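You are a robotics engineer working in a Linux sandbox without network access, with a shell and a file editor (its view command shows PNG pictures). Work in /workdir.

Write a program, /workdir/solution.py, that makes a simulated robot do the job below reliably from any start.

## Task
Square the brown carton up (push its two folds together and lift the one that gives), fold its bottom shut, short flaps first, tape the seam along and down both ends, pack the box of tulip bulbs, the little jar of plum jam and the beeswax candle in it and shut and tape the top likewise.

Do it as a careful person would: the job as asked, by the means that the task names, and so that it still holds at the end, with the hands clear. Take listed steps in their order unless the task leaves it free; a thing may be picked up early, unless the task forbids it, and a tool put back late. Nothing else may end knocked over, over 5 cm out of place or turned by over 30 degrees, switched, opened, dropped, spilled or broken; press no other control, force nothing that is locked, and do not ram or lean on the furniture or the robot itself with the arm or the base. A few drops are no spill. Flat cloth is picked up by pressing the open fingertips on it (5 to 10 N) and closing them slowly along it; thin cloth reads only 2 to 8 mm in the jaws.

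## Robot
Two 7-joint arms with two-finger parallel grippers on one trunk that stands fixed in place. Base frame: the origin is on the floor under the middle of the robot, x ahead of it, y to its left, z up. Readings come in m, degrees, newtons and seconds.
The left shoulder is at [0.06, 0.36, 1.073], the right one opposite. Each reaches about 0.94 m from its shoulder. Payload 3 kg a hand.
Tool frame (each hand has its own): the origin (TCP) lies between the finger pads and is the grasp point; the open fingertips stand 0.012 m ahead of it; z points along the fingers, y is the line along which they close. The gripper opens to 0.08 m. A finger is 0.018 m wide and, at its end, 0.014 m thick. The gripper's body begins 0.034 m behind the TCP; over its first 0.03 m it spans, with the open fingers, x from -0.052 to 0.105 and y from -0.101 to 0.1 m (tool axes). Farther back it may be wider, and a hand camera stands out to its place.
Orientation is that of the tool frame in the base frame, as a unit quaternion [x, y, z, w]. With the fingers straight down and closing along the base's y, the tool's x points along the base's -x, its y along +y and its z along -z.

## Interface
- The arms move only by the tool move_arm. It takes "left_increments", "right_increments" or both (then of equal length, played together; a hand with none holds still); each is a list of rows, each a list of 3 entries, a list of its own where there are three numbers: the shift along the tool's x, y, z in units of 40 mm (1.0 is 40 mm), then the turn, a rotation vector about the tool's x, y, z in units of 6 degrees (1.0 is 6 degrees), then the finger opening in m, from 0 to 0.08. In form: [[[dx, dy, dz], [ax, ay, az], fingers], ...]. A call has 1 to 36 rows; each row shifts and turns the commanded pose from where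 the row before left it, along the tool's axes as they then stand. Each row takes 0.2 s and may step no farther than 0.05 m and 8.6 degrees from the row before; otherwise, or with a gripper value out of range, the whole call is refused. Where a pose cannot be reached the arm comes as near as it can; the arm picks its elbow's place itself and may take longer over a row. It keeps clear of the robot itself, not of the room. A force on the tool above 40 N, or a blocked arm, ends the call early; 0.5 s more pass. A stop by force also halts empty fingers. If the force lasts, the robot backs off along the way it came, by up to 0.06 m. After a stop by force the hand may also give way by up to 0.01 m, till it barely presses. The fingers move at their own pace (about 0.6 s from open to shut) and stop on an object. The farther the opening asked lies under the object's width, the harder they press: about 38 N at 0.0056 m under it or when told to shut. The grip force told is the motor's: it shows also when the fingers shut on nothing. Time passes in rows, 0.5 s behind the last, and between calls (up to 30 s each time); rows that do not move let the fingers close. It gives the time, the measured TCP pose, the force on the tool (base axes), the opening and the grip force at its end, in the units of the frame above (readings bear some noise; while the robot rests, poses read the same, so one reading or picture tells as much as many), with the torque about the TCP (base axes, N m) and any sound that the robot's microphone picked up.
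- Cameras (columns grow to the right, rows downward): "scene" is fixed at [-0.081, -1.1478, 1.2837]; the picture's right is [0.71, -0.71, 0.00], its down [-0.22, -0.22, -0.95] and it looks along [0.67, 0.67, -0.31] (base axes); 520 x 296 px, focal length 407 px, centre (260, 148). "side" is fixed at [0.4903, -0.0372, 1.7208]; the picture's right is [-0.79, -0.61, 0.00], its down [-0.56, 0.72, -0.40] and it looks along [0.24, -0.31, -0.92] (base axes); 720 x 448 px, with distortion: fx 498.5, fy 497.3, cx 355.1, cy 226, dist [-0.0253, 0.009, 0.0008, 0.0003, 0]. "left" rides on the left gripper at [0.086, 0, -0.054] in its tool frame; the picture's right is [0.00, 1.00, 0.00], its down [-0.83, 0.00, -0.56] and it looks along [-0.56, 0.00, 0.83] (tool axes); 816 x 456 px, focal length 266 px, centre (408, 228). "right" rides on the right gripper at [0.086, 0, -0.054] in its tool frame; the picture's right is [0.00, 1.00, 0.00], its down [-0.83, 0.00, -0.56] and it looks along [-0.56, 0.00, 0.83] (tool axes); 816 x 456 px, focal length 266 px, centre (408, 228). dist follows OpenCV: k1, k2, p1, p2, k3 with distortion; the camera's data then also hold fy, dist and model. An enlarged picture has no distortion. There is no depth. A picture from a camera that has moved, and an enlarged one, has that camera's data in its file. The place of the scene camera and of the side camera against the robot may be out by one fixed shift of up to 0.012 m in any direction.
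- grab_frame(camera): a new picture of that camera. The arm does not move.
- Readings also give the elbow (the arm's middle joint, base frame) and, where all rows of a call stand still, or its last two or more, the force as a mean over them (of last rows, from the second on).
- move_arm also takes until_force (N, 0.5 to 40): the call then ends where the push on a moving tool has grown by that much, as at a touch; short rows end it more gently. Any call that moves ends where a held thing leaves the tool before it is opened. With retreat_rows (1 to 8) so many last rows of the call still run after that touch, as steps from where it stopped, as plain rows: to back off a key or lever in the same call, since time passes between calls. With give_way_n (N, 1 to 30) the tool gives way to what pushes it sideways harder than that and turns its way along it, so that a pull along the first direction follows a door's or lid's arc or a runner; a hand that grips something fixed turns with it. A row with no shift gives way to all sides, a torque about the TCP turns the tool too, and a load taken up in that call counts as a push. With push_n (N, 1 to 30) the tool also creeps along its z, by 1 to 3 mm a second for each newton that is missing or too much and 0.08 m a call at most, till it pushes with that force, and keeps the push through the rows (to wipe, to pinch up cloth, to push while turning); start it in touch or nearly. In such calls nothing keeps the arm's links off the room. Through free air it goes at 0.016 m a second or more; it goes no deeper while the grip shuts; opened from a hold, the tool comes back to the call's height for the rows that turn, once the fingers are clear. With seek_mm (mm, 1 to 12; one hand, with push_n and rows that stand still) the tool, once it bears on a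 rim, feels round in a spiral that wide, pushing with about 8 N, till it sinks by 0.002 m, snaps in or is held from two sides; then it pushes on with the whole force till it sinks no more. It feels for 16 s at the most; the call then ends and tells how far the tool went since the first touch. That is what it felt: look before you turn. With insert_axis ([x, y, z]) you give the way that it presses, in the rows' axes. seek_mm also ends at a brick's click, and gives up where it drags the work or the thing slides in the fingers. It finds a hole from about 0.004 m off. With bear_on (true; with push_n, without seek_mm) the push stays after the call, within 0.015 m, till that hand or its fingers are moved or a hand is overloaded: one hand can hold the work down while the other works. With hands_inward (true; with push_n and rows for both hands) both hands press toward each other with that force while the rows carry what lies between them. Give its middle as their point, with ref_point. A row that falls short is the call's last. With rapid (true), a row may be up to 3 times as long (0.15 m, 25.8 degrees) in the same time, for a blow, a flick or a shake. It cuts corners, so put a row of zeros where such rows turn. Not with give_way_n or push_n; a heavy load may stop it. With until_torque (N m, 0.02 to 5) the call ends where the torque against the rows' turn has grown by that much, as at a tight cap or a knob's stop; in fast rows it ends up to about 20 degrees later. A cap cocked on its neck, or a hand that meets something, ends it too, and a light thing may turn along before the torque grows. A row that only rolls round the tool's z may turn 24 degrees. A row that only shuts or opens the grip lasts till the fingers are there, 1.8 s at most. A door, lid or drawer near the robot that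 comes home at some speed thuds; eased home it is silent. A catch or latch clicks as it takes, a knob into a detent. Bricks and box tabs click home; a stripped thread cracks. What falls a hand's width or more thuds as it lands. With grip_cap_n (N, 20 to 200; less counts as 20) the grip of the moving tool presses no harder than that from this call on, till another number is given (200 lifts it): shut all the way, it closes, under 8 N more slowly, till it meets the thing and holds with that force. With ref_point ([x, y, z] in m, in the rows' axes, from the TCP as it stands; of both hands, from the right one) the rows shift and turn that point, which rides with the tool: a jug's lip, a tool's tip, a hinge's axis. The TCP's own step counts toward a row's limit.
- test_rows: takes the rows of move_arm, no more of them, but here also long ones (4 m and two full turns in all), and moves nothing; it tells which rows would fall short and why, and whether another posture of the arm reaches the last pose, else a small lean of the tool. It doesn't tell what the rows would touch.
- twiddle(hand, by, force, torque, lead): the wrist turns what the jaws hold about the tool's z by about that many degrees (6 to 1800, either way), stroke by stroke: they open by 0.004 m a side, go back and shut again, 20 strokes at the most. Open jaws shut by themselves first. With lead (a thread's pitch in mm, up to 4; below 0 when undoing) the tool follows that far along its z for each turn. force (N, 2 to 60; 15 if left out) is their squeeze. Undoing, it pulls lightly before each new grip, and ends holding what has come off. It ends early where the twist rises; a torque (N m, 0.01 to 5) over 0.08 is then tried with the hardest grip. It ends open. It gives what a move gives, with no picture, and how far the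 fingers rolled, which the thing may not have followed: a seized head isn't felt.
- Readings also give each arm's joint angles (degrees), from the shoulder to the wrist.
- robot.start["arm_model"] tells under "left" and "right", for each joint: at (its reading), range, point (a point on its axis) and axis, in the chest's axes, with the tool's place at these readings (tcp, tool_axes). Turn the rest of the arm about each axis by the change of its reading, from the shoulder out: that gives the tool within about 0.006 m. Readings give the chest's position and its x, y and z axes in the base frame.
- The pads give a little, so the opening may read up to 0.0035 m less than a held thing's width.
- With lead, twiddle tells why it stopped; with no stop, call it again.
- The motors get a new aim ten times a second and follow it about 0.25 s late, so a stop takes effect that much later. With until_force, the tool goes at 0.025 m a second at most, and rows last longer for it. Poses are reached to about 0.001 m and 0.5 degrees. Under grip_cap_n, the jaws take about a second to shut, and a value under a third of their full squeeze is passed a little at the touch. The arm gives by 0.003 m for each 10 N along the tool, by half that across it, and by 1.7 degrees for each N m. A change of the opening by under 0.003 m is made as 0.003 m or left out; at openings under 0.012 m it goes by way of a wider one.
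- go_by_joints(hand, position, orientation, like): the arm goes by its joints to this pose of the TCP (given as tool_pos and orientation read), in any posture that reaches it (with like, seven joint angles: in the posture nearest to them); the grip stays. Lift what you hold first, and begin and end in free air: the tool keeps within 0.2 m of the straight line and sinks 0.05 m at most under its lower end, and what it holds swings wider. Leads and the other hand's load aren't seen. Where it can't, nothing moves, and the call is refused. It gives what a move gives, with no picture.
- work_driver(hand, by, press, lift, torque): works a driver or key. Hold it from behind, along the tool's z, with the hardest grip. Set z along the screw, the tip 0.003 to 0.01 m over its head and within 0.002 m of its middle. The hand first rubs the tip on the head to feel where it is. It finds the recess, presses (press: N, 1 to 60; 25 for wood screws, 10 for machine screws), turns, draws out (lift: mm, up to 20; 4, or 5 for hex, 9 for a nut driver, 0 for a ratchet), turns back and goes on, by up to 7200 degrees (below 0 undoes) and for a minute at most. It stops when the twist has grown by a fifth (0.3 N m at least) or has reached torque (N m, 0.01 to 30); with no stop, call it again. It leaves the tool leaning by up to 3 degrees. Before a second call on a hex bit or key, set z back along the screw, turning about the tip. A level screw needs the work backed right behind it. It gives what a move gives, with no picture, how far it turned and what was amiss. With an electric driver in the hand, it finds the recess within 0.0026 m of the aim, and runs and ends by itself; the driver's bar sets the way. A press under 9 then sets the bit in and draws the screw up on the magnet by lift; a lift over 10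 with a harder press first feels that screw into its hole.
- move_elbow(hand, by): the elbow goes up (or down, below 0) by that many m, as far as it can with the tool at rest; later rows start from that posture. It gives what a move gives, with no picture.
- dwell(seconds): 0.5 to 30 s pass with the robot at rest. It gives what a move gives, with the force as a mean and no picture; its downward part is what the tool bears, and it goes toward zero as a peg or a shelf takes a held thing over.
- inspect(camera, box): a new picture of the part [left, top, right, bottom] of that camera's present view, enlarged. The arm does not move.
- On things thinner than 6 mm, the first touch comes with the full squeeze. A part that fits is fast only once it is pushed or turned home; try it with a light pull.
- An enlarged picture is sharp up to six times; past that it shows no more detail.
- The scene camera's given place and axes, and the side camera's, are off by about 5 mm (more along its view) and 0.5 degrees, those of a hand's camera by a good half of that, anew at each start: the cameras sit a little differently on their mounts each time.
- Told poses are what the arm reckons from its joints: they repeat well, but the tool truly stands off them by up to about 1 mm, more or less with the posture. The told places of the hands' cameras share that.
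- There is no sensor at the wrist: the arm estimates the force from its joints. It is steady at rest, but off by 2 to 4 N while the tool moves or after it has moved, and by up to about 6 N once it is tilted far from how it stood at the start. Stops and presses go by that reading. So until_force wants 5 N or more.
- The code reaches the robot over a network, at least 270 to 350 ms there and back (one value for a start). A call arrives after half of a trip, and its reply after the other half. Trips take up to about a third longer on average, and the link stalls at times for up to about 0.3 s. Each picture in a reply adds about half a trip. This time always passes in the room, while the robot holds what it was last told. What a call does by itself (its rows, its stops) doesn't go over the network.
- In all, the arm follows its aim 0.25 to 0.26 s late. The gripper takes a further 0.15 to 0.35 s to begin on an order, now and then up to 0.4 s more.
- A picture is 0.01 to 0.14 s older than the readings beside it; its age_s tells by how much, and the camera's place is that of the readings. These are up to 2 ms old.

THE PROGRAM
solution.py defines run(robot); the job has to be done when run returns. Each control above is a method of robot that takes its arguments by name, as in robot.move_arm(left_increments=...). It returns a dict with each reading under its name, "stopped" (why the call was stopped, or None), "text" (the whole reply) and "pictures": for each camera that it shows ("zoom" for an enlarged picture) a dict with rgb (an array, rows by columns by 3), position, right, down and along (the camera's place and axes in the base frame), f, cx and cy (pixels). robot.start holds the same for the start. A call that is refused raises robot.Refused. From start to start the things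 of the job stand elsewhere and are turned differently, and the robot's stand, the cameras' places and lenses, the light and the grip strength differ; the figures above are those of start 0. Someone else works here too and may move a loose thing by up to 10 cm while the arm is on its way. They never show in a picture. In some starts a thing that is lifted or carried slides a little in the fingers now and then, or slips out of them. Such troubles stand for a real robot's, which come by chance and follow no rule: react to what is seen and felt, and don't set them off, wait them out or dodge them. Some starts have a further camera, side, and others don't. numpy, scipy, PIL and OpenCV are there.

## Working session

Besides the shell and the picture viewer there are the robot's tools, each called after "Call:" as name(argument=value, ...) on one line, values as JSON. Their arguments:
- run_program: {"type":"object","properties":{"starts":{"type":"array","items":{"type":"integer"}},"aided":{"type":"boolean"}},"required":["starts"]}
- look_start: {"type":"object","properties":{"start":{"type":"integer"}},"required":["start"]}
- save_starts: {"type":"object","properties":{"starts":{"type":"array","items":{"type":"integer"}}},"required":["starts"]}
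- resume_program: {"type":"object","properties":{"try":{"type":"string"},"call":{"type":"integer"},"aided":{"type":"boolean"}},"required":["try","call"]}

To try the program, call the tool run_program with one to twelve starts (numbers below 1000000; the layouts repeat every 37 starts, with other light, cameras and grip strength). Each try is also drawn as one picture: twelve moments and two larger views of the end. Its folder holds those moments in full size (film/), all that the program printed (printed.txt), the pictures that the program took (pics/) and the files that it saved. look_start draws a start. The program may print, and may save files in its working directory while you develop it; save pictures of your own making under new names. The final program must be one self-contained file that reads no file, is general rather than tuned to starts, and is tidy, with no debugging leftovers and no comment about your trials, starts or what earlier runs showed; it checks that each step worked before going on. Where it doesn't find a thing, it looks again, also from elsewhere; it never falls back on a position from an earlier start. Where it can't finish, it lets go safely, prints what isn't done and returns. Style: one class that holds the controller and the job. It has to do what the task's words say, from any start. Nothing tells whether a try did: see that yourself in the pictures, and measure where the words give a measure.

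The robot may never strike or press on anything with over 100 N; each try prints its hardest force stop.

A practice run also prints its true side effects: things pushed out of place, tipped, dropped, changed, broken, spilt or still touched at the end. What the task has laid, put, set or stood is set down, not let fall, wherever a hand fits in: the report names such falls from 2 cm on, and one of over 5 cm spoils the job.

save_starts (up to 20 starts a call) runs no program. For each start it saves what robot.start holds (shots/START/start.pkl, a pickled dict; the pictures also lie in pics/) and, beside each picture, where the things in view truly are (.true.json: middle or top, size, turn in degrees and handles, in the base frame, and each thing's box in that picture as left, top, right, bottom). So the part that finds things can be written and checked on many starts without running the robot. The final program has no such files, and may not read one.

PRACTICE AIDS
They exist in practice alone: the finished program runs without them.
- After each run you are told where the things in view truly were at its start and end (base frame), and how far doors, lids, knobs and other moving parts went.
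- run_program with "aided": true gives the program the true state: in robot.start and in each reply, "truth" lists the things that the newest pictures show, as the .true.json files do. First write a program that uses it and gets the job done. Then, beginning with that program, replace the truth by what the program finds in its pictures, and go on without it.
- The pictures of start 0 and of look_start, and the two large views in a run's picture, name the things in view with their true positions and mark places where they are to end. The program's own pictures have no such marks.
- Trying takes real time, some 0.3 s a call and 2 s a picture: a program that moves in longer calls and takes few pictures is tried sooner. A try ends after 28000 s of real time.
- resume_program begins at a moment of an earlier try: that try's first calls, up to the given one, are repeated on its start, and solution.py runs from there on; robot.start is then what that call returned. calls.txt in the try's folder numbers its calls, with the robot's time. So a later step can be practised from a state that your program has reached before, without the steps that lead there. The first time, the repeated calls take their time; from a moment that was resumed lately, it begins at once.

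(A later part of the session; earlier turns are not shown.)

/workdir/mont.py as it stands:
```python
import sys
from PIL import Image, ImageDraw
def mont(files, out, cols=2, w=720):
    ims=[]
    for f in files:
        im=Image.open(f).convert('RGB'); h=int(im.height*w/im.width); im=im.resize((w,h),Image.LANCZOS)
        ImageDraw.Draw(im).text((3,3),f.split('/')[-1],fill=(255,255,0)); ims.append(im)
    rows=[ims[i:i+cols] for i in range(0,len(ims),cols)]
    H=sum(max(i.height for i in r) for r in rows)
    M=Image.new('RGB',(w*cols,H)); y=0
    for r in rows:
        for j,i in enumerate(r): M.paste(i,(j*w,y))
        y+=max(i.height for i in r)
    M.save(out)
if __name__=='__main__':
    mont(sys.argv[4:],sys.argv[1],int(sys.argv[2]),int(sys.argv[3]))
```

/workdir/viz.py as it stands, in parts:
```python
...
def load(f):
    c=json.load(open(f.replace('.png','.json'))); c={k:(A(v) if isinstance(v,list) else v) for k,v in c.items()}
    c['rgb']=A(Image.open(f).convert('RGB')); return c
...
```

```bash
cd /workdir; for s in 0 2 3 4 5 26; do d=runs/076_start$s; echo "== $s $(grep '^===' $d/log.txt | tail -1) G: $(grep -o ' G[0-9]* ' $d/log.txt | sort | uniq -c | sort -rn | head -2 | tr -d '\n')"; grep -v '   err' $d/log.txt | grep -E -B3 'FAILED|JUMP|MOVED' | sed 's/ >> .*//' | cut -c1-270; done
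```

```text
== 0 === end 419 G:      94  G38      12  G18 
#16 t31 stand_down>rise |R p(591 -590 950) F(1 -0 -0) g65.0
#17 t37 travel>swing |R p(730 -99 935) F(0 -1 0) g79.8
#18 t-1 find_thing>look
JUMP beeswax candle [0.73, -0.1, 0.797] -90.0 [0.781, -0.128, 0.797] -89.0 0
--
#23 t48 pick>rise |R p(729 -100 949) F(0 -1 -1) g80.0
#24 t50 travel>swing |R p(729 -99 936) F(-0 -0 1) g80.0
#25 t-1 find_thing>look
MOVED beeswax candle 0.059539902586416824
--
#353 t784 tape |L p(667 -5 979) F(0 -2 0) g80.0 |R p(387 -68 1105) F(3 -1 -5) g22.1 HELD(-27 18 11)h(62 1 -17)t90 G38 T(0.70 0.21 0.41)
#354 t787 tape>roll |R p(579 -128 1195) F(2 -1 -5) g22.1 HELD(-27 18 11)h(62 1 -17)t90 G38 T(0.48 -0.02 0.26)
#355 t793 travel>swing |R p(710 -741 1020) F(1 0 -0) g0.0 STOP row 27 (right hand): the held thing left the tool; the commanded pose is now th TXT heard: thud HELD(-9 -15 229)h(81 -11 198)t13 G30 T(0.03 0.32 -0.25)
FAILED stopped in row 27 (right hand): the held thing left the tool; the commanded pose is now the measured one [-9.4, 39.5, 42.8, 91.7, 7.4, 52.7, -87.0] [-35.8, 31.6, 4.9, 85.8, 9.0, 47.9, -37.3]
== 2 === stage 15 tape call 307 real 702 G:      34  G27      16  G16 
#214 t511 travel>swing |L p(668 -28 1038) F(-0 -1 0) g79.5 |R p(580 -273 1038) F(2 2 0) g80.1
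#215 t-1 true_carton>look
#216 t-1 true_carton>look
MOVED carton 0.026472863464310034
--
#319 t731 tape>hold_longs |L p(577 -120 952) F(1 -0 -1) g79.5 HELD(-28 18 10)h(61 0 -18)t0 G26 T(0.14 0.42 -0.12)
#320 t736 tape>hold_longs |L p(578 -122 883) F(3 -2 8) g40.2 HELD(-28 18 10)h(61 0 -19)t0 G27 T(0.15 0.42 -0.11)
#321 t741 travel>swing |R p(879 -436 1067) F(3 0 -3) g21.9 TXT right hand out of reach, approached as far as the arm can: row 13 (row 13: the arm is stretched; short by 0.023 m and 6.0 degrees) HELD(-27 18 10)h(62 -0 -18)t51 G27 T(0.44 0.35 -0.03)
FAILED a pose was out of reach [35.0, 36.5, 9.8, 97.6, -20.6, 37.8, 50.4] [-19.5, 67.4, 26.2, 22.1, 13.0, 83.6, 49.9]
== 3 === stage 15 tape call 308 real 688 G:      60  G39      18  G19 
#315 t698 pick>grip |R p(712 -685 801) F(-1 -2 2) g22.1
#316 t700 tape>pick |R p(712 -684 885) F(1 -1 -5) g22.1 HELD(-28 18 11)h(61 1 -18)t1 G39 T(-0.20 0.43 -0.09)
#317 t702 tape>rise |R p(711 -684 999) F(1 -1 2) g0.0 STOP row 4 (right hand): the held thing left the tool; the commanded pose is now the TXT heard: thud HELD(41 -77 197)h(104 -147 177)t0 G30 T(-0.28 0.19 -0.00)
FAILED stopped in row 4 (right hand): the held thing left the tool; the commanded pose is now the measured one [9.5, 36.0, 31.5, 76.7, -18.6, 72.6, -66.8] [-53.6, 31.5, 30.1, 94.7, -7.8, 42.6, -29.4]
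--
#364 t815 tape |L p(673 -10 979) F(0 2 1) g80.0 |R p(392 -63 1106) F(-0 -4 -3) g22.1 HELD(-27 17 10)h(62 1 -20)t91 G39 T(0.59 0.36 0.61)
#365 t817 tape>roll |R p(582 -130 1195) F(-2 -3 -4) g22.1 HELD(-27 16 10)h(62 1 -19)t91 G39 T(0.29 0.22 0.47)
#366 t822 travel>swing |R p(876 -381 1127) F(-0 -4 -2) g22.1 TXT right hand out of reach, approached as far as the arm can: row 16 (row 16: joint 6 at its end (1 is at the shoulder); short by 0.019 m and 5.0 degrees) HELD(-27 17 10)h(62 1 -18)t85 G39 T(0.46 0.70 0.74)
FAILED a pose was out of reach [-12.2, 44.3, 48.1, 88.3, 0.9, 54.9, -84.6] [-35.6, 79.0, 90.6, 36.9, 154.4, -32.7, -137.2]
== 4 === stage 1 make_room call 5 real 7 G: 
=== stage 1 make_room call 5 real 7
#6 t14 travel>swing |R p(651 -18 924) F(-0 -1 0) g80.1
#7 t-1 find_thing>look
JUMP box of tulip bulbs [0.653, -0.019, 0.791] -38.0 [0.688, 0.031, 0.791] -39.0 0
#8 t16 make_room>pick |R p(652 -18 854) F(-1 0 0) g80.1
JUMP box of tulip bulbs [0.688, 0.031, 0.791] -39.0 [0.699, 0.045, 0.79] -39.0 0
#9 t17 make_room>pick |R p(656 -14 821) F(-2 -3 30) g79.8
JUMP box of tulip bulbs [0.699, 0.045, 0.79] -39.0 [0.688, 0.031, 0.796] -39.0 90
#10 t21 pick>grip |R p(652 -18 803) F(0 -1 -0) g0.0
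JUMP box of tulip bulbs [0.688, 0.031, 0.796] -39.0 [0.703, 0.049, 0.796] -43.0 90
--
#12 t25 pick>rise |R p(651 -18 949) F(-0 0 0) g79.4
#13 t26 travel>swing |R p(652 -18 924) F(0 -1 2) g79.4
#14 t-1 find_thing>look
MOVED box of tulip bulbs 0.08440379138403674
--
#26 t46 pick>grip |R p(702 50 804) F(-1 -0 4) g41.3
#27 t47 pick>grip |R p(702 50 803) F(0 0 0) g80.1
#28 t49 pick>rise |R p(701 50 950) F(1 -0 -1) g80.1
FAILED could not take hold of the box of tulip bulbs [-4.8, -29.0, 12.2, 142.5, 6.3, 66.1, 3.2] [22.1, 46.9, 18.7, 68.4, -23.5, 66.3, -92.5]
== 5 === stage 7 tape call 122 real 254 G:      22  G20       1  G21 
#148 t310 press_on_end>roll |R p(852 -230 999) F(7 1 -6) g22.3 HELD(-30 19 9)h(59 -1 -20)t90 G20 T(-0.15 0.42 -0.56)
#149 t316 tape>roll |R p(820 -219 1087) F(4 -1 -2) g22.3 TXT heard: rip, rip, rip HELD(-30 18 9)h(59 -2 -19)t89 G20 T(-0.52 0.27 -0.17)
#150 t322 tape>roll |R p(711 -181 1120) F(7 0 -0) g28.8 HELD(-29 27 6)h(54 -18 -6)t78 G20 T(-0.44 -0.03 -1.00)
FAILED the tape gun is not fast in the fingers [26.2, 29.3, 21.8, 100.8, -23.5, 42.8, 41.8] [-1.8, 13.6, 5.2, 109.1, 84.2, 62.4, 65.3]
== 26 === stage 15 tape call 317 real 703 G:      33  G23      21  G18 
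#302 t-1 true_carton>look
#303 t-1 true_carton>look
#304 t676 fold_longs>hold_shorts |L p(600 -94 954) F(1 0 1) g80.0
JUMP little jar of plum jam [0.555, -0.108, 0.811] 94.0 [0.567, -0.106, 0.811] 92.0 0
--
#329 t737 tape>hold_longs |L p(557 -140 952) F(2 0 1) g79.8 HELD(-28 17 10)h(61 0 -19)t1 G22 T(0.19 0.21 -0.06)
#330 t742 tape>hold_longs |L p(556 -141 883) F(0 2 12) g40.3 HELD(-28 17 11)h(60 0 -19)t1 G23 T(0.17 0.16 -0.12)
#331 t748 travel>swing |R p(874 -281 1064) F(0 -3 -4) g22.0 TXT right hand out of reach, approached as far as the arm can: row 24 (row 24: the arm is stretched; short by 0.011 m and 3.0 degrees) HELD(-27 17 11)h(61 0 -19)t81 G23 T(0.18 0.15 0.41)
FAILED a pose was out of reach [34.8, 37.0, 13.3, 97.0, -25.2, 40.0, 59.7] [-19.7, 74.9, 55.1, 26.5, 10.2, 83.0, 92.6]
```

```bash
cd /workdir && ./lg 076_start5 's/ >> .*//' 190 | sed -n '/stage 7/,$p' | tail -42; for s in 2 26 0; do echo == $s; grep -v '   err' runs/076_start$s/log.txt | sed -n '/stage 8/,/stage 15/p' | grep -E '>>|===' | sed -E 's/\|.*>>//' | awk '{k=$4" "$5" "$7; if ($1=="===" || $7!=p) print; p=$7}' | cut -c1-110; done
```

```text
#125 t266 tape>pick |R p(674 -748 850) F(-2 0 -0) g59.8
   err right [-0.4 -0.2 -0.3] 0.18 deg [-24.0, 42.2, -10.4, 94.6, 31.7, 32.7, -58.3]
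#126 t267 tape>pick |R p(675 -748 800) F(-2 -0 1) g59.8
#127 t268 pick>grip |R p(674 -748 800) F(-2 -0 1) g26.6
#128 t270 tape>pick |R p(686 -748 800) F(-3 0 -0) g26.6
   err right [-0.2 -0.3  0.4] 0.30 deg [-24.7, 49.3, -8.8, 90.0, 32.3, 29.9, -58.1]
#129 t272 pick>grip |R p(687 -749 800) F(-3 1 -0) g22.0
#130 t273 tape>pick |R p(687 -748 885) F(-1 1 -5) g22.0 HELD(-28 19 10)h(61 1 -18)t1 G20 T(0.32 0.35 0.15)
#131 t275 tape>rise |R p(687 -748 1069) F(-1 0 -6) g22.0 HELD(-28 19 10)h(61 1 -18)t0 G20 T(0.06 0.31 0.08)
#132 t279 travel>swing |L p(554 -127 1086) F(0 -0 1) g79.9 HELD(-28 18 9)h(61 0 -18)t0 G20 T(0.40 0.33 0.04)
   err left [ 0.3  1.2 -0.1] 0.21 deg [26.0, 20.9, 23.2, 92.7, -16.1, 58.4, 35.6]
#133 t-1 true_carton>look
#134 t281 tape>hold_longs |L p(553 -129 1021) F(2 1 0) g79.9 HELD(-28 18 10)h(61 0 -18)t0 G20 T(0.45 0.04 0.12)
   err left [-0.2 -0.4 -0.7] 0.30 deg [26.7, 24.2, 21.9, 97.6, -18.6, 50.5, 37.8]
#135 t286 tape>hold_longs |L p(554 -129 952) F(1 2 14) g39.2 HELD(-28 18 10)h(61 0 -18)t0 G20 T(0.25 0.15 0.25)
   err left [ 0.3 -0.5  6.2] 0.46 deg [26.3, 29.3, 21.7, 100.7, -23.6, 42.9, 42.3]
#136 t293 travel>swing |R p(849 -227 1128) F(-0 1 -6) g22.0 HELD(-30 18 9)h(60 0 -20)t90 G20 T(-0.12 0.26 0.07)
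   err right [ 2.3  0.7 -3. ] 0.22 deg [-4.9, 44.0, 2.6, 63.5, 75.1, 77.3, 101.2]
#137 t-1 find_roller>look
#138 t-1 steepest>in_reach
#139 t-1 steepest>in_reach
#140 t-1 steepest>in_reach
#141 t296 tape>roll |R p(863 -234 1071) F(-1 2 -4) g22.0 HELD(-30 18 8)h(59 1 -20)t90 G19 T(-0.36 0.35 0.32)
#142 t298 tape>press_on_end |R p(858 -232 998) F(0 2 -6) g22.0 HELD(-30 18 8)h(59 1 -19)t90 G20 T(-0.04 0.10 -0.04)
   err right [-0.9 -0.7  0.2] 0.17 deg [-6.7, 59.0, 4.4, 55.8, 75.4, 80.4, 108.1]
#143 t300 press_on_end>roll |R p(859 -231 997) F(1 2 -5) g22.0 HELD(-30 18 8)h(60 1 -20)t90 G20 T(-0.15 0.16 0.11)
   err right [-0.2  0.7 -0.4] 0.17 deg [-6.6, 59.2, 4.4, 55.5, 75.4, 80.3, 108.3]
#144 t302 press_on_end>roll |R p(855 -230 998) F(3 1 -5) g22.0 HELD(-30 18 8)h(59 1 -20)t90 G21 T(-0.25 0.33 -0.26)
   err right [ 0.9 -0.   0.6] 0.54 deg [-6.6, 57.6, 4.5, 58.1, 75.6, 79.8, 106.8]
#145 t304 press_on_end>roll |R p(854 -230 999) F(5 1 -6) g22.0 HELD(-30 18 9)h(59 -0 -19)t90 G20 T(-0.24 0.17 -0.35)
   err right [ 1.6 -0.9  0.8] 0.73 deg [-6.6, 57.0, 4.5, 59.0, 75.7, 79.5, 106.3]
#146 t306 press_on_end>roll |R p(853 -230 998) F(6 1 -6) g22.0 HELD(-30 18 9)h(59 -1 -19)t90 G20 T(-0.12 0.15 -0.35)
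   err right [ 1.9 -1.4  0.5] 0.88 deg [-6.6, 56.8, 4.5, 59.4, 75.7, 79.4, 106.0]
#147 t308 press_on_end>roll |R p(852 -230 999) F(6 1 -6) g22.3 HELD(-30 18 9)h(60 -0 -20)t90 G20 T(-0.14 0.18 -0.45)
   err right [ 1.5 -1.1  1. ] 1.13 deg [-6.6, 56.3, 4.5, 60.1, 75.7, 79.2, 105.6]
#148 t310 press_on_end>roll |R p(852 -230 999) F(7 1 -6) g22.3 HELD(-30 19 9)h(59 -1 -20)t90 G20 T(-0.15 0.42 -0.56)
   err right [ 1.7 -1.4  1.1] 1.22 deg [-6.6, 55.9, 4.6, 60.7, 75.8, 79.0, 105.3]
#149 t316 tape>roll |R p(820 -219 1087) F(4 -1 -2) g22.3 TXT heard: rip, rip, rip HELD(-30 18 9)h(59 -2 -19)t89 G20 T(-0.52 0.27 -0.17)
#150 t322 tape>roll |R p(711 -181 1120) F(7 0 -0) g28.8 HELD(-29 27 6)h(54 -18 -6)t78 G20 T(-0.44 -0.03 -1.00)
   err right [ 1.3 -0.1  3.5] 1.81 deg [-1.8, 13.6, 5.2, 109.1, 84.2, 62.4, 65.3]
FAILED the tape gun is not fast in the fingers [26.2, 29.3, 21.8, 100.8, -23.5, 42.8, 41.8] [-1.8, 13.6, 5.2, 109.1, 84.2, 62.4, 65.3]
#151 t-1 
== 2
=== stage 8 turn_over call 181 real 447
#182 t437 travel>swing  (602 -223 889) y-14.0 t90 w88 b[90 90 90 90]
#186 t443 turn_over>carry  (603 -223 889) y-15.0 t90 w88 b[90 ? 90 90]
#187 t444 turn_over>carry  (603 -223 910) y-14.0 t90 w88 b[90 ? 90 90]
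#188 t452 turn_over>carry  (613 -223 927) y162.0 t90 w87 b[90 ? 90 90]
#189 t457 turn_over>carry  (603 -218 843) y160.0 t90 w87 b[90 ? 90 90]
=== stage 9 spread_top call 195 real 488
#196 t472 travel>swing  (602 -219 820) y160.0 t90 w87 t[0 -0 1 0]
#210 t501 spread_top>sweep  (634 -201 820) y172.0 t90 w87 t[-117 -107 -59 -58]
=== stage 10 <lambda> call 216 real 522
#217 t514 travel>swing  (634 -201 820) y172.0 t90 w87 t[-62 -56 -59 -58]
#231 t552 pack>set_down  (634 -201 820) y173.0 t90 w87 t[-62 -59 -59 -58]
=== stage 11 <lambda> call 237 real 566
#238 t562 travel>swing  (634 -201 820) y173.0 t90 w87 t[-62 -56 -59 -58]
=== stage 12 <lambda> call 258 real 602
#259 t605 travel>swing  (634 -201 820) y173.0 t90 w87 t[-62 -56 -59 -58]
=== stage 13 fold_top_shorts call 278 real 632
#279 t643 travel>swing  (634 -201 820) y173.0 t90 w87 t[-62 -56 -59 -58]
=== stage 14 fold_longs call 290 real 656
#291 t667 travel>swing  (635 -200 820) y173.0 t90 w87 t[46 47 -60 -58]
#295 t675 fold_longs>hold_shorts  (638 -201 820) y172.0 t90 w87 t[92 92 -60 -58]
#298 t686 fold_longs>fold  (638 -200 820) y173.0 t90 w87 t[92 92 90 -58]
#299 t688 fold_longs  (638 -201 820) y172.0 t90 w87 t[90 90 90 -58]
=== stage 15 tape call 307 real 702
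== 26
=== stage 8 turn_over call 192 real 463
#193 t452 travel>swing  (596 -222 889) y-18.0 t90 w88 b[90 90 90 90]
#199 t468 turn_over>carry  (611 -223 925) y160.0 t89 w88 b[90 ? 90 90]
=== stage 9 spread_top call 206 real 507
#207 t488 travel>swing  (601 -218 820) y160.0 t90 w88 t[0 -0 1 1]
#221 t517 spread_top>sweep  (612 -216 820) y178.0 t90 w88 t[-111 -122 -60 -59]
=== stage 10 <lambda> call 227 real 538
#228 t530 travel>swing  (612 -215 820) y178.0 t90 w88 t[-58 -65 -60 -59]
=== stage 11 <lambda> call 247 real 572
#248 t569 travel>swing  (612 -215 820) y178.0 t90 w88 t[-58 -65 -60 -59]
=== stage 12 <lambda> call 268 real 608
#269 t612 travel>swing  (612 -215 820) y178.0 t90 w88 t[-58 -65 -60 -59]
=== stage 13 fold_top_shorts call 288 real 638
#289 t649 travel>swing  (612 -215 820) y178.0 t90 w88 t[-58 -65 -60 -59]
=== stage 14 fold_longs call 300 real 658
#301 t673 travel>swing  (613 -215 820) y178.0 t90 w88 t[49 42 -60 -59]
#305 t681 fold_longs>hold_shorts  (621 -214 820) y176.0 t90 w88 t[93 94 -60 -59]
=== stage 15 tape call 317 real 703
== 0
=== stage 8 turn_over call 181 real 440
#182 t426 travel>swing  (602 -222 889) y-15.0 t90 w88 b[90 90 90 90]
#188 t441 turn_over>carry  (612 -222 927) y162.0 t91 w88 b[90 90 90 90]
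#189 t445 turn_over>carry  (603 -218 844) y160.0 t91 w88 b[90 90 90 90]
=== stage 9 spread_top call 195 real 480
#196 t460 travel>swing  (602 -218 820) y160.0 t90 w88 t[0 -0 1 0]
#210 t486 spread_top>sweep  (606 -213 820) y163.0 t90 w88 t[-110 -110 -59 -58]
=== stage 10 <lambda> call 216 real 512
#217 t497 travel>swing  (605 -213 820) y163.0 t90 w88 t[-58 -57 -59 -58]
=== stage 11 <lambda> call 236 real 540
#237 t530 travel>swing  (605 -213 820) y163.0 t90 w88 t[-57 -57 -59 -58]
=== stage 12 <lambda> call 258 real 575
#259 t573 travel>swing  (605 -213 820) y163.0 t90 w88 t[-57 -57 -59 -58]
=== stage 13 fold_top_shorts call 278 real 603
#279 t609 travel>swing  (605 -213 820) y163.0 t90 w88 t[-57 -57 -59 -58]
#284 t619 fold_top_shorts>sweep  (605 -212 820) y162.0 t90 w88 t[102 98 -70 -73]
=== stage 14 fold_longs call 290 real 623
#291 t631 travel>swing  (605 -212 820) y162.0 t90 w88 t[50 46 -59 -58]
#295 t638 fold_longs>hold_shorts  (605 -212 820) y163.0 t90 w88 t[92 92 -59 -58]
=== stage 15 tape call 307 real 666
```

```bash
cd /workdir && for s in 3 0; do echo == $s; sed -n '/stage 15/,$p' runs/076_start$s/log.txt | sed 's/ >> .*//;s/HELD.*//' | grep -A1 -E 'swing|tape>roll|press_on_end>roll' | grep -v '^--' | awk '/err/{print p" "$0} {p=$1" "$3" "$5" "$6" "$7" "$8" "$9" "$10}' | cut -c1-190 | tail -22; done; python3 - <<'E'
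import pickle
s=pickle.load(open('shots/0/start.pkl','rb')); print(s['arm_model']['right']['range'])
E
python3 mont.py tmp/m.png 2 700 $(ls runs/076_start0/pics/*.png | tail -2) $(python3 - <<'E'
import json,glob
L=[json.loads(l) for l in open('/workdir/runs/076_start26/looks.jsonl')]
P=sorted(glob.glob('/workdir/runs/076_start26/pics/*.png'))
P=[p for p in P if not p.split('/')[-1].startswith('000')]
print(' '.join(p for l,p in zip(L,P) if l['who']==['tape','look']))
E
)
```

```text
== 3
#309 travel>swing p(707 -686 960) F(2 -0 1)    err right [ 0.3 -0.9 -0.2] 0.38 deg [-53.5, 34.4, 29.5, 96.1, -9.6, 39.4, -29.9]
#323 travel>swing p(728 -793 959) F(-0 -1 1)    err right [ 0.2 -0.4 -0.6] 0.14 deg [-53.4, 57.2, 32.0, 55.3, -10.2, 68.0, -73.1]
#332 travel>swing p(563 -124 1017) F(2 2 0)    err left [ 0.2 -0.6 -0.6] 0.21 deg [28.6, 24.4, 18.6, 97.4, -16.7, 49.5, 35.5]
#336 travel>swing p(852 -226 1063) F(-0 -3 -3)    err right [-3.3 -0.1  0.9] 0.56 deg [-27.0, 54.3, 41.6, 67.8, 47.4, 61.3, 101.2]
#343 press_on_end>roll p(868 -230 929) F(0 -2 -3)    err right [ 0.4 -0.2  0.3] 0.25 deg [-20.2, 73.4, 36.9, 49.6, 45.4, 69.0, 110.9]
#344 press_on_end>roll p(864 -229 929) F(3 -4 -3)    err right [ 0.9 -0.6  0.6] 0.35 deg [-21.2, 71.8, 37.2, 53.0, 46.0, 67.8, 109.5]
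#345 press_on_end>roll p(862 -229 930) F(5 -5 -3)    err right [ 1.2 -0.8  1.7] 0.96 deg [-21.6, 71.1, 37.3, 54.2, 46.2, 67.2, 108.7]
#347 tape>roll p(718 -178 1048) F(0 -4 -0)    err right [-1.1 -0.3  0.8] 0.62 deg [-45.4, 33.0, 57.8, 110.2, 67.4, 42.7, 64.1]
#350 travel>swing p(672 -19 946) F(0 1 1)    err left [ 0.5 -0.3  0.2] 0.41 deg [-10.2, 47.1, 46.6, 88.4, -0.5, 52.1, -84.2]
#353 tape>roll p(482 -97 1046) F(0 -4 3)    err right [-1.5 -1.6  1. ] 0.48 deg [-96.6, 26.0, 122.3, 149.6, 122.6, 28.3, -9.8]
#358 press_on_end>roll p(354 -49 898) F(-2 -4 -3)    err right [-0.   0.5 -0. ] 0.26 deg [-31.6, 23.6, 59.6, 167.6, 154.2, 79.7, -104.2]
#359 press_on_end>roll p(359 -51 898) F(-5 -3 -3)    err right [-0.7  0.8  0.1] 0.45 deg [-31.9, 23.3, 59.3, 167.1, 153.5, 79.1, -103.4]
#360 press_on_end>roll p(359 -51 898) F(-8 -2 -3)    err right [-1.9  1.1  0.2] 0.67 deg [-32.1, 23.1, 59.4, 167.1, 153.3, 78.9, -103.0]
#361 tape>roll p(360 -51 864) F(-7 -1 -3)    err right [-1.5  1.   0.1] 0.67 deg [-25.4, 33.4, 47.7, 163.7, 147.2, 81.1, -109.8]
#362 tape>roll p(444 -80 974) F(-4 -3 -3)    err right [ 0.3  0.7 -0.3] 0.55 deg [-78.6, 26.3, 102.6, 154.9, 138.6, 37.1, -40.3]
#366 travel>swing p(876 -381 1127) F(-0 -4 -2)    err right [145.2 409.2 107.1] 121.72 deg [-35.6, 79.0, 90.6, 36.9, 154.4, -32.7, -137.2]
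== 0
#355 travel>swing p(710 -741 1020) F(1 0 -0)    err right [0.6 0.8 0.3] 0.27 deg [-35.8, 31.6, 4.9, 85.8, 9.0, 47.9, -37.3]
#361 travel>swing p(758 -777 960) F(0 -2 -0)    err right [ 0.6 -0.2 -0.5] 0.22 deg [-33.3, 47.6, 1.9, 68.0, 7.7, 48.7, -28.4]
#370 travel>swing p(559 -122 1018) F(-0 0 -0)    err left [-0.2  0.5  0.1] 0.10 deg [29.2, 23.7, 18.1, 98.3, -16.8, 49.4, 37.7]
#374 travel>swing p(856 -215 1061) F(2 -0 -5)    err right [-0.3  0.4 -0.7] 0.54 deg [-14.7, 52.1, 22.2, 61.9, 61.1, 70.3, 99.4]
#382 press_on_end>roll p(864 -216 936) F(3 -1 -6)    err right [ 0.2  0.8 -0.1] 0.19 deg [-12.7, 68.8, 21.2, 50.0, 60.1, 73.7, 105.2]
#383 press_on_end>roll p(859 -215 936) F(5 -0 -6)    err right [0.9 0.3 0.3] 0.26 deg [-13.2, 67.0, 21.3, 53.0, 60.5, 73.0, 104.2]
#384 press_on_end>roll p(858 -215 936) F(8 -1 -4)    err right [ 1.7 -0.3 -0.1] 0.64 deg [-13.4, 66.4, 21.4, 54.2, 60.6, 72.5, 103.2]
#385 press_on_end>roll p(857 -215 936) F(10 -2 -5)    err right [ 1.5 -0.3  0.6] 1.03 deg [-13.6, 65.9, 21.5, 55.0, 60.8, 72.1, 102.7]
#387 tape>roll p(718 -172 1048) F(5 -2 3)    err right [-0.6  0.3  1. ] 0.36 deg [-22.9, 24.0, 30.4, 108.1, 79.2, 55.5, 60.9]
#390 travel>swing p(666 -14 946) F(-2 -1 0)    err left [0.3 0.2 0.3] 0.09 deg [-11.1, 44.8, 46.2, 92.1, 1.6, 49.1, -83.9]
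#393 tape>roll p(478 -98 1045) F(3 -2 2)    err right [-1.7 -0.5  0.6] 0.84 deg [-17.9, -19.6, 39.6, 154.4, 122.7, 57.0, 10.8]
#398 press_on_end>roll p(350 -57 898) F(4 -1 -4)    err right [-0.2 -0.2 -0.1] 0.35 deg [-24.1, 16.9, 53.5, 169.1, 153.7, 81.9, -98.1]
#399 press_on_end>roll p(354 -58 898) F(0 1 -4)    err right [-1.2  0.2 -0.3] 0.42 deg [-24.2, 17.0, 52.9, 168.5, 152.8, 81.4, -97.5]
#400 press_on_end>roll p(354 -58 898) F(-2 2 -4)    err right [-2.4  0.3 -0.1] 0.66 deg [-24.3, 16.8, 52.9, 168.5, 152.7, 81.3, -97.3]
#401 tape>roll p(354 -59 863) F(-2 1 -3)    err right [-2.  -0.  -0.5] 0.60 deg [-21.0, 29.3, 43.6, 164.9, 145.8, 82.6, -106.0]
#402 tape>roll p(440 -85 974) F(0 -0 -6)    err right [ 0.2 -0.5  0.3] 0.35 deg [-28.5, -15.4, 56.1, 160.3, 137.2, 61.5, -9.9]
#406 travel>swing p(761 -776 1021) F(1 -0 -5)    err right [0.5 0.9 1.3] 0.51 deg [-34.5, 45.5, 4.3, 62.6, 4.3, 55.9, -25.9]
#412 travel>swing p(664 -19 1038) F(-1 -0 -0)    err left [-0.1 -0.4  0.5] 0.19 deg [7.2, 36.1, 34.4, 77.7, -20.2, 72.3, -64.7]
#415 travel>swing p(450 300 1100) F(-0 -1 -1)    err left [ 0.3 -0.2  0.1] 0.16 deg [-10.0, -29.6, 16.8, 142.5, 8.9, 66.3, 1.0]
#416 travel>swing p(762 -183 968) F(-0 -0 -1)    err right [ 0.7 -0.4 -0.1] 0.26 deg [-8.3, 41.1, 30.9, 79.3, -22.0, 65.5, -137.8]
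#418 travel>swing p(493 -102 969) F(1 0 1)    err right [-0.1  0.4  1. ] 0.25 deg [14.2, 0.6, 16.6, 134.3, -0.1, 45.0, 47.7]
#420 travel>swing p(530 -480 1100) F(1 -0 1)    err right [0.4 0.2 0.1] 0.16 deg [-5.5, -12.1, -8.2, 127.6, -1.9, 64.2, -12.8]
[[-164.0, 164.0], [-99.0, 99.0], [-164.0, 164.0], [6.0, 174.0], [-164.0, 164.0], [-33.0, 179.0], [-209.0, 119.0]]
```

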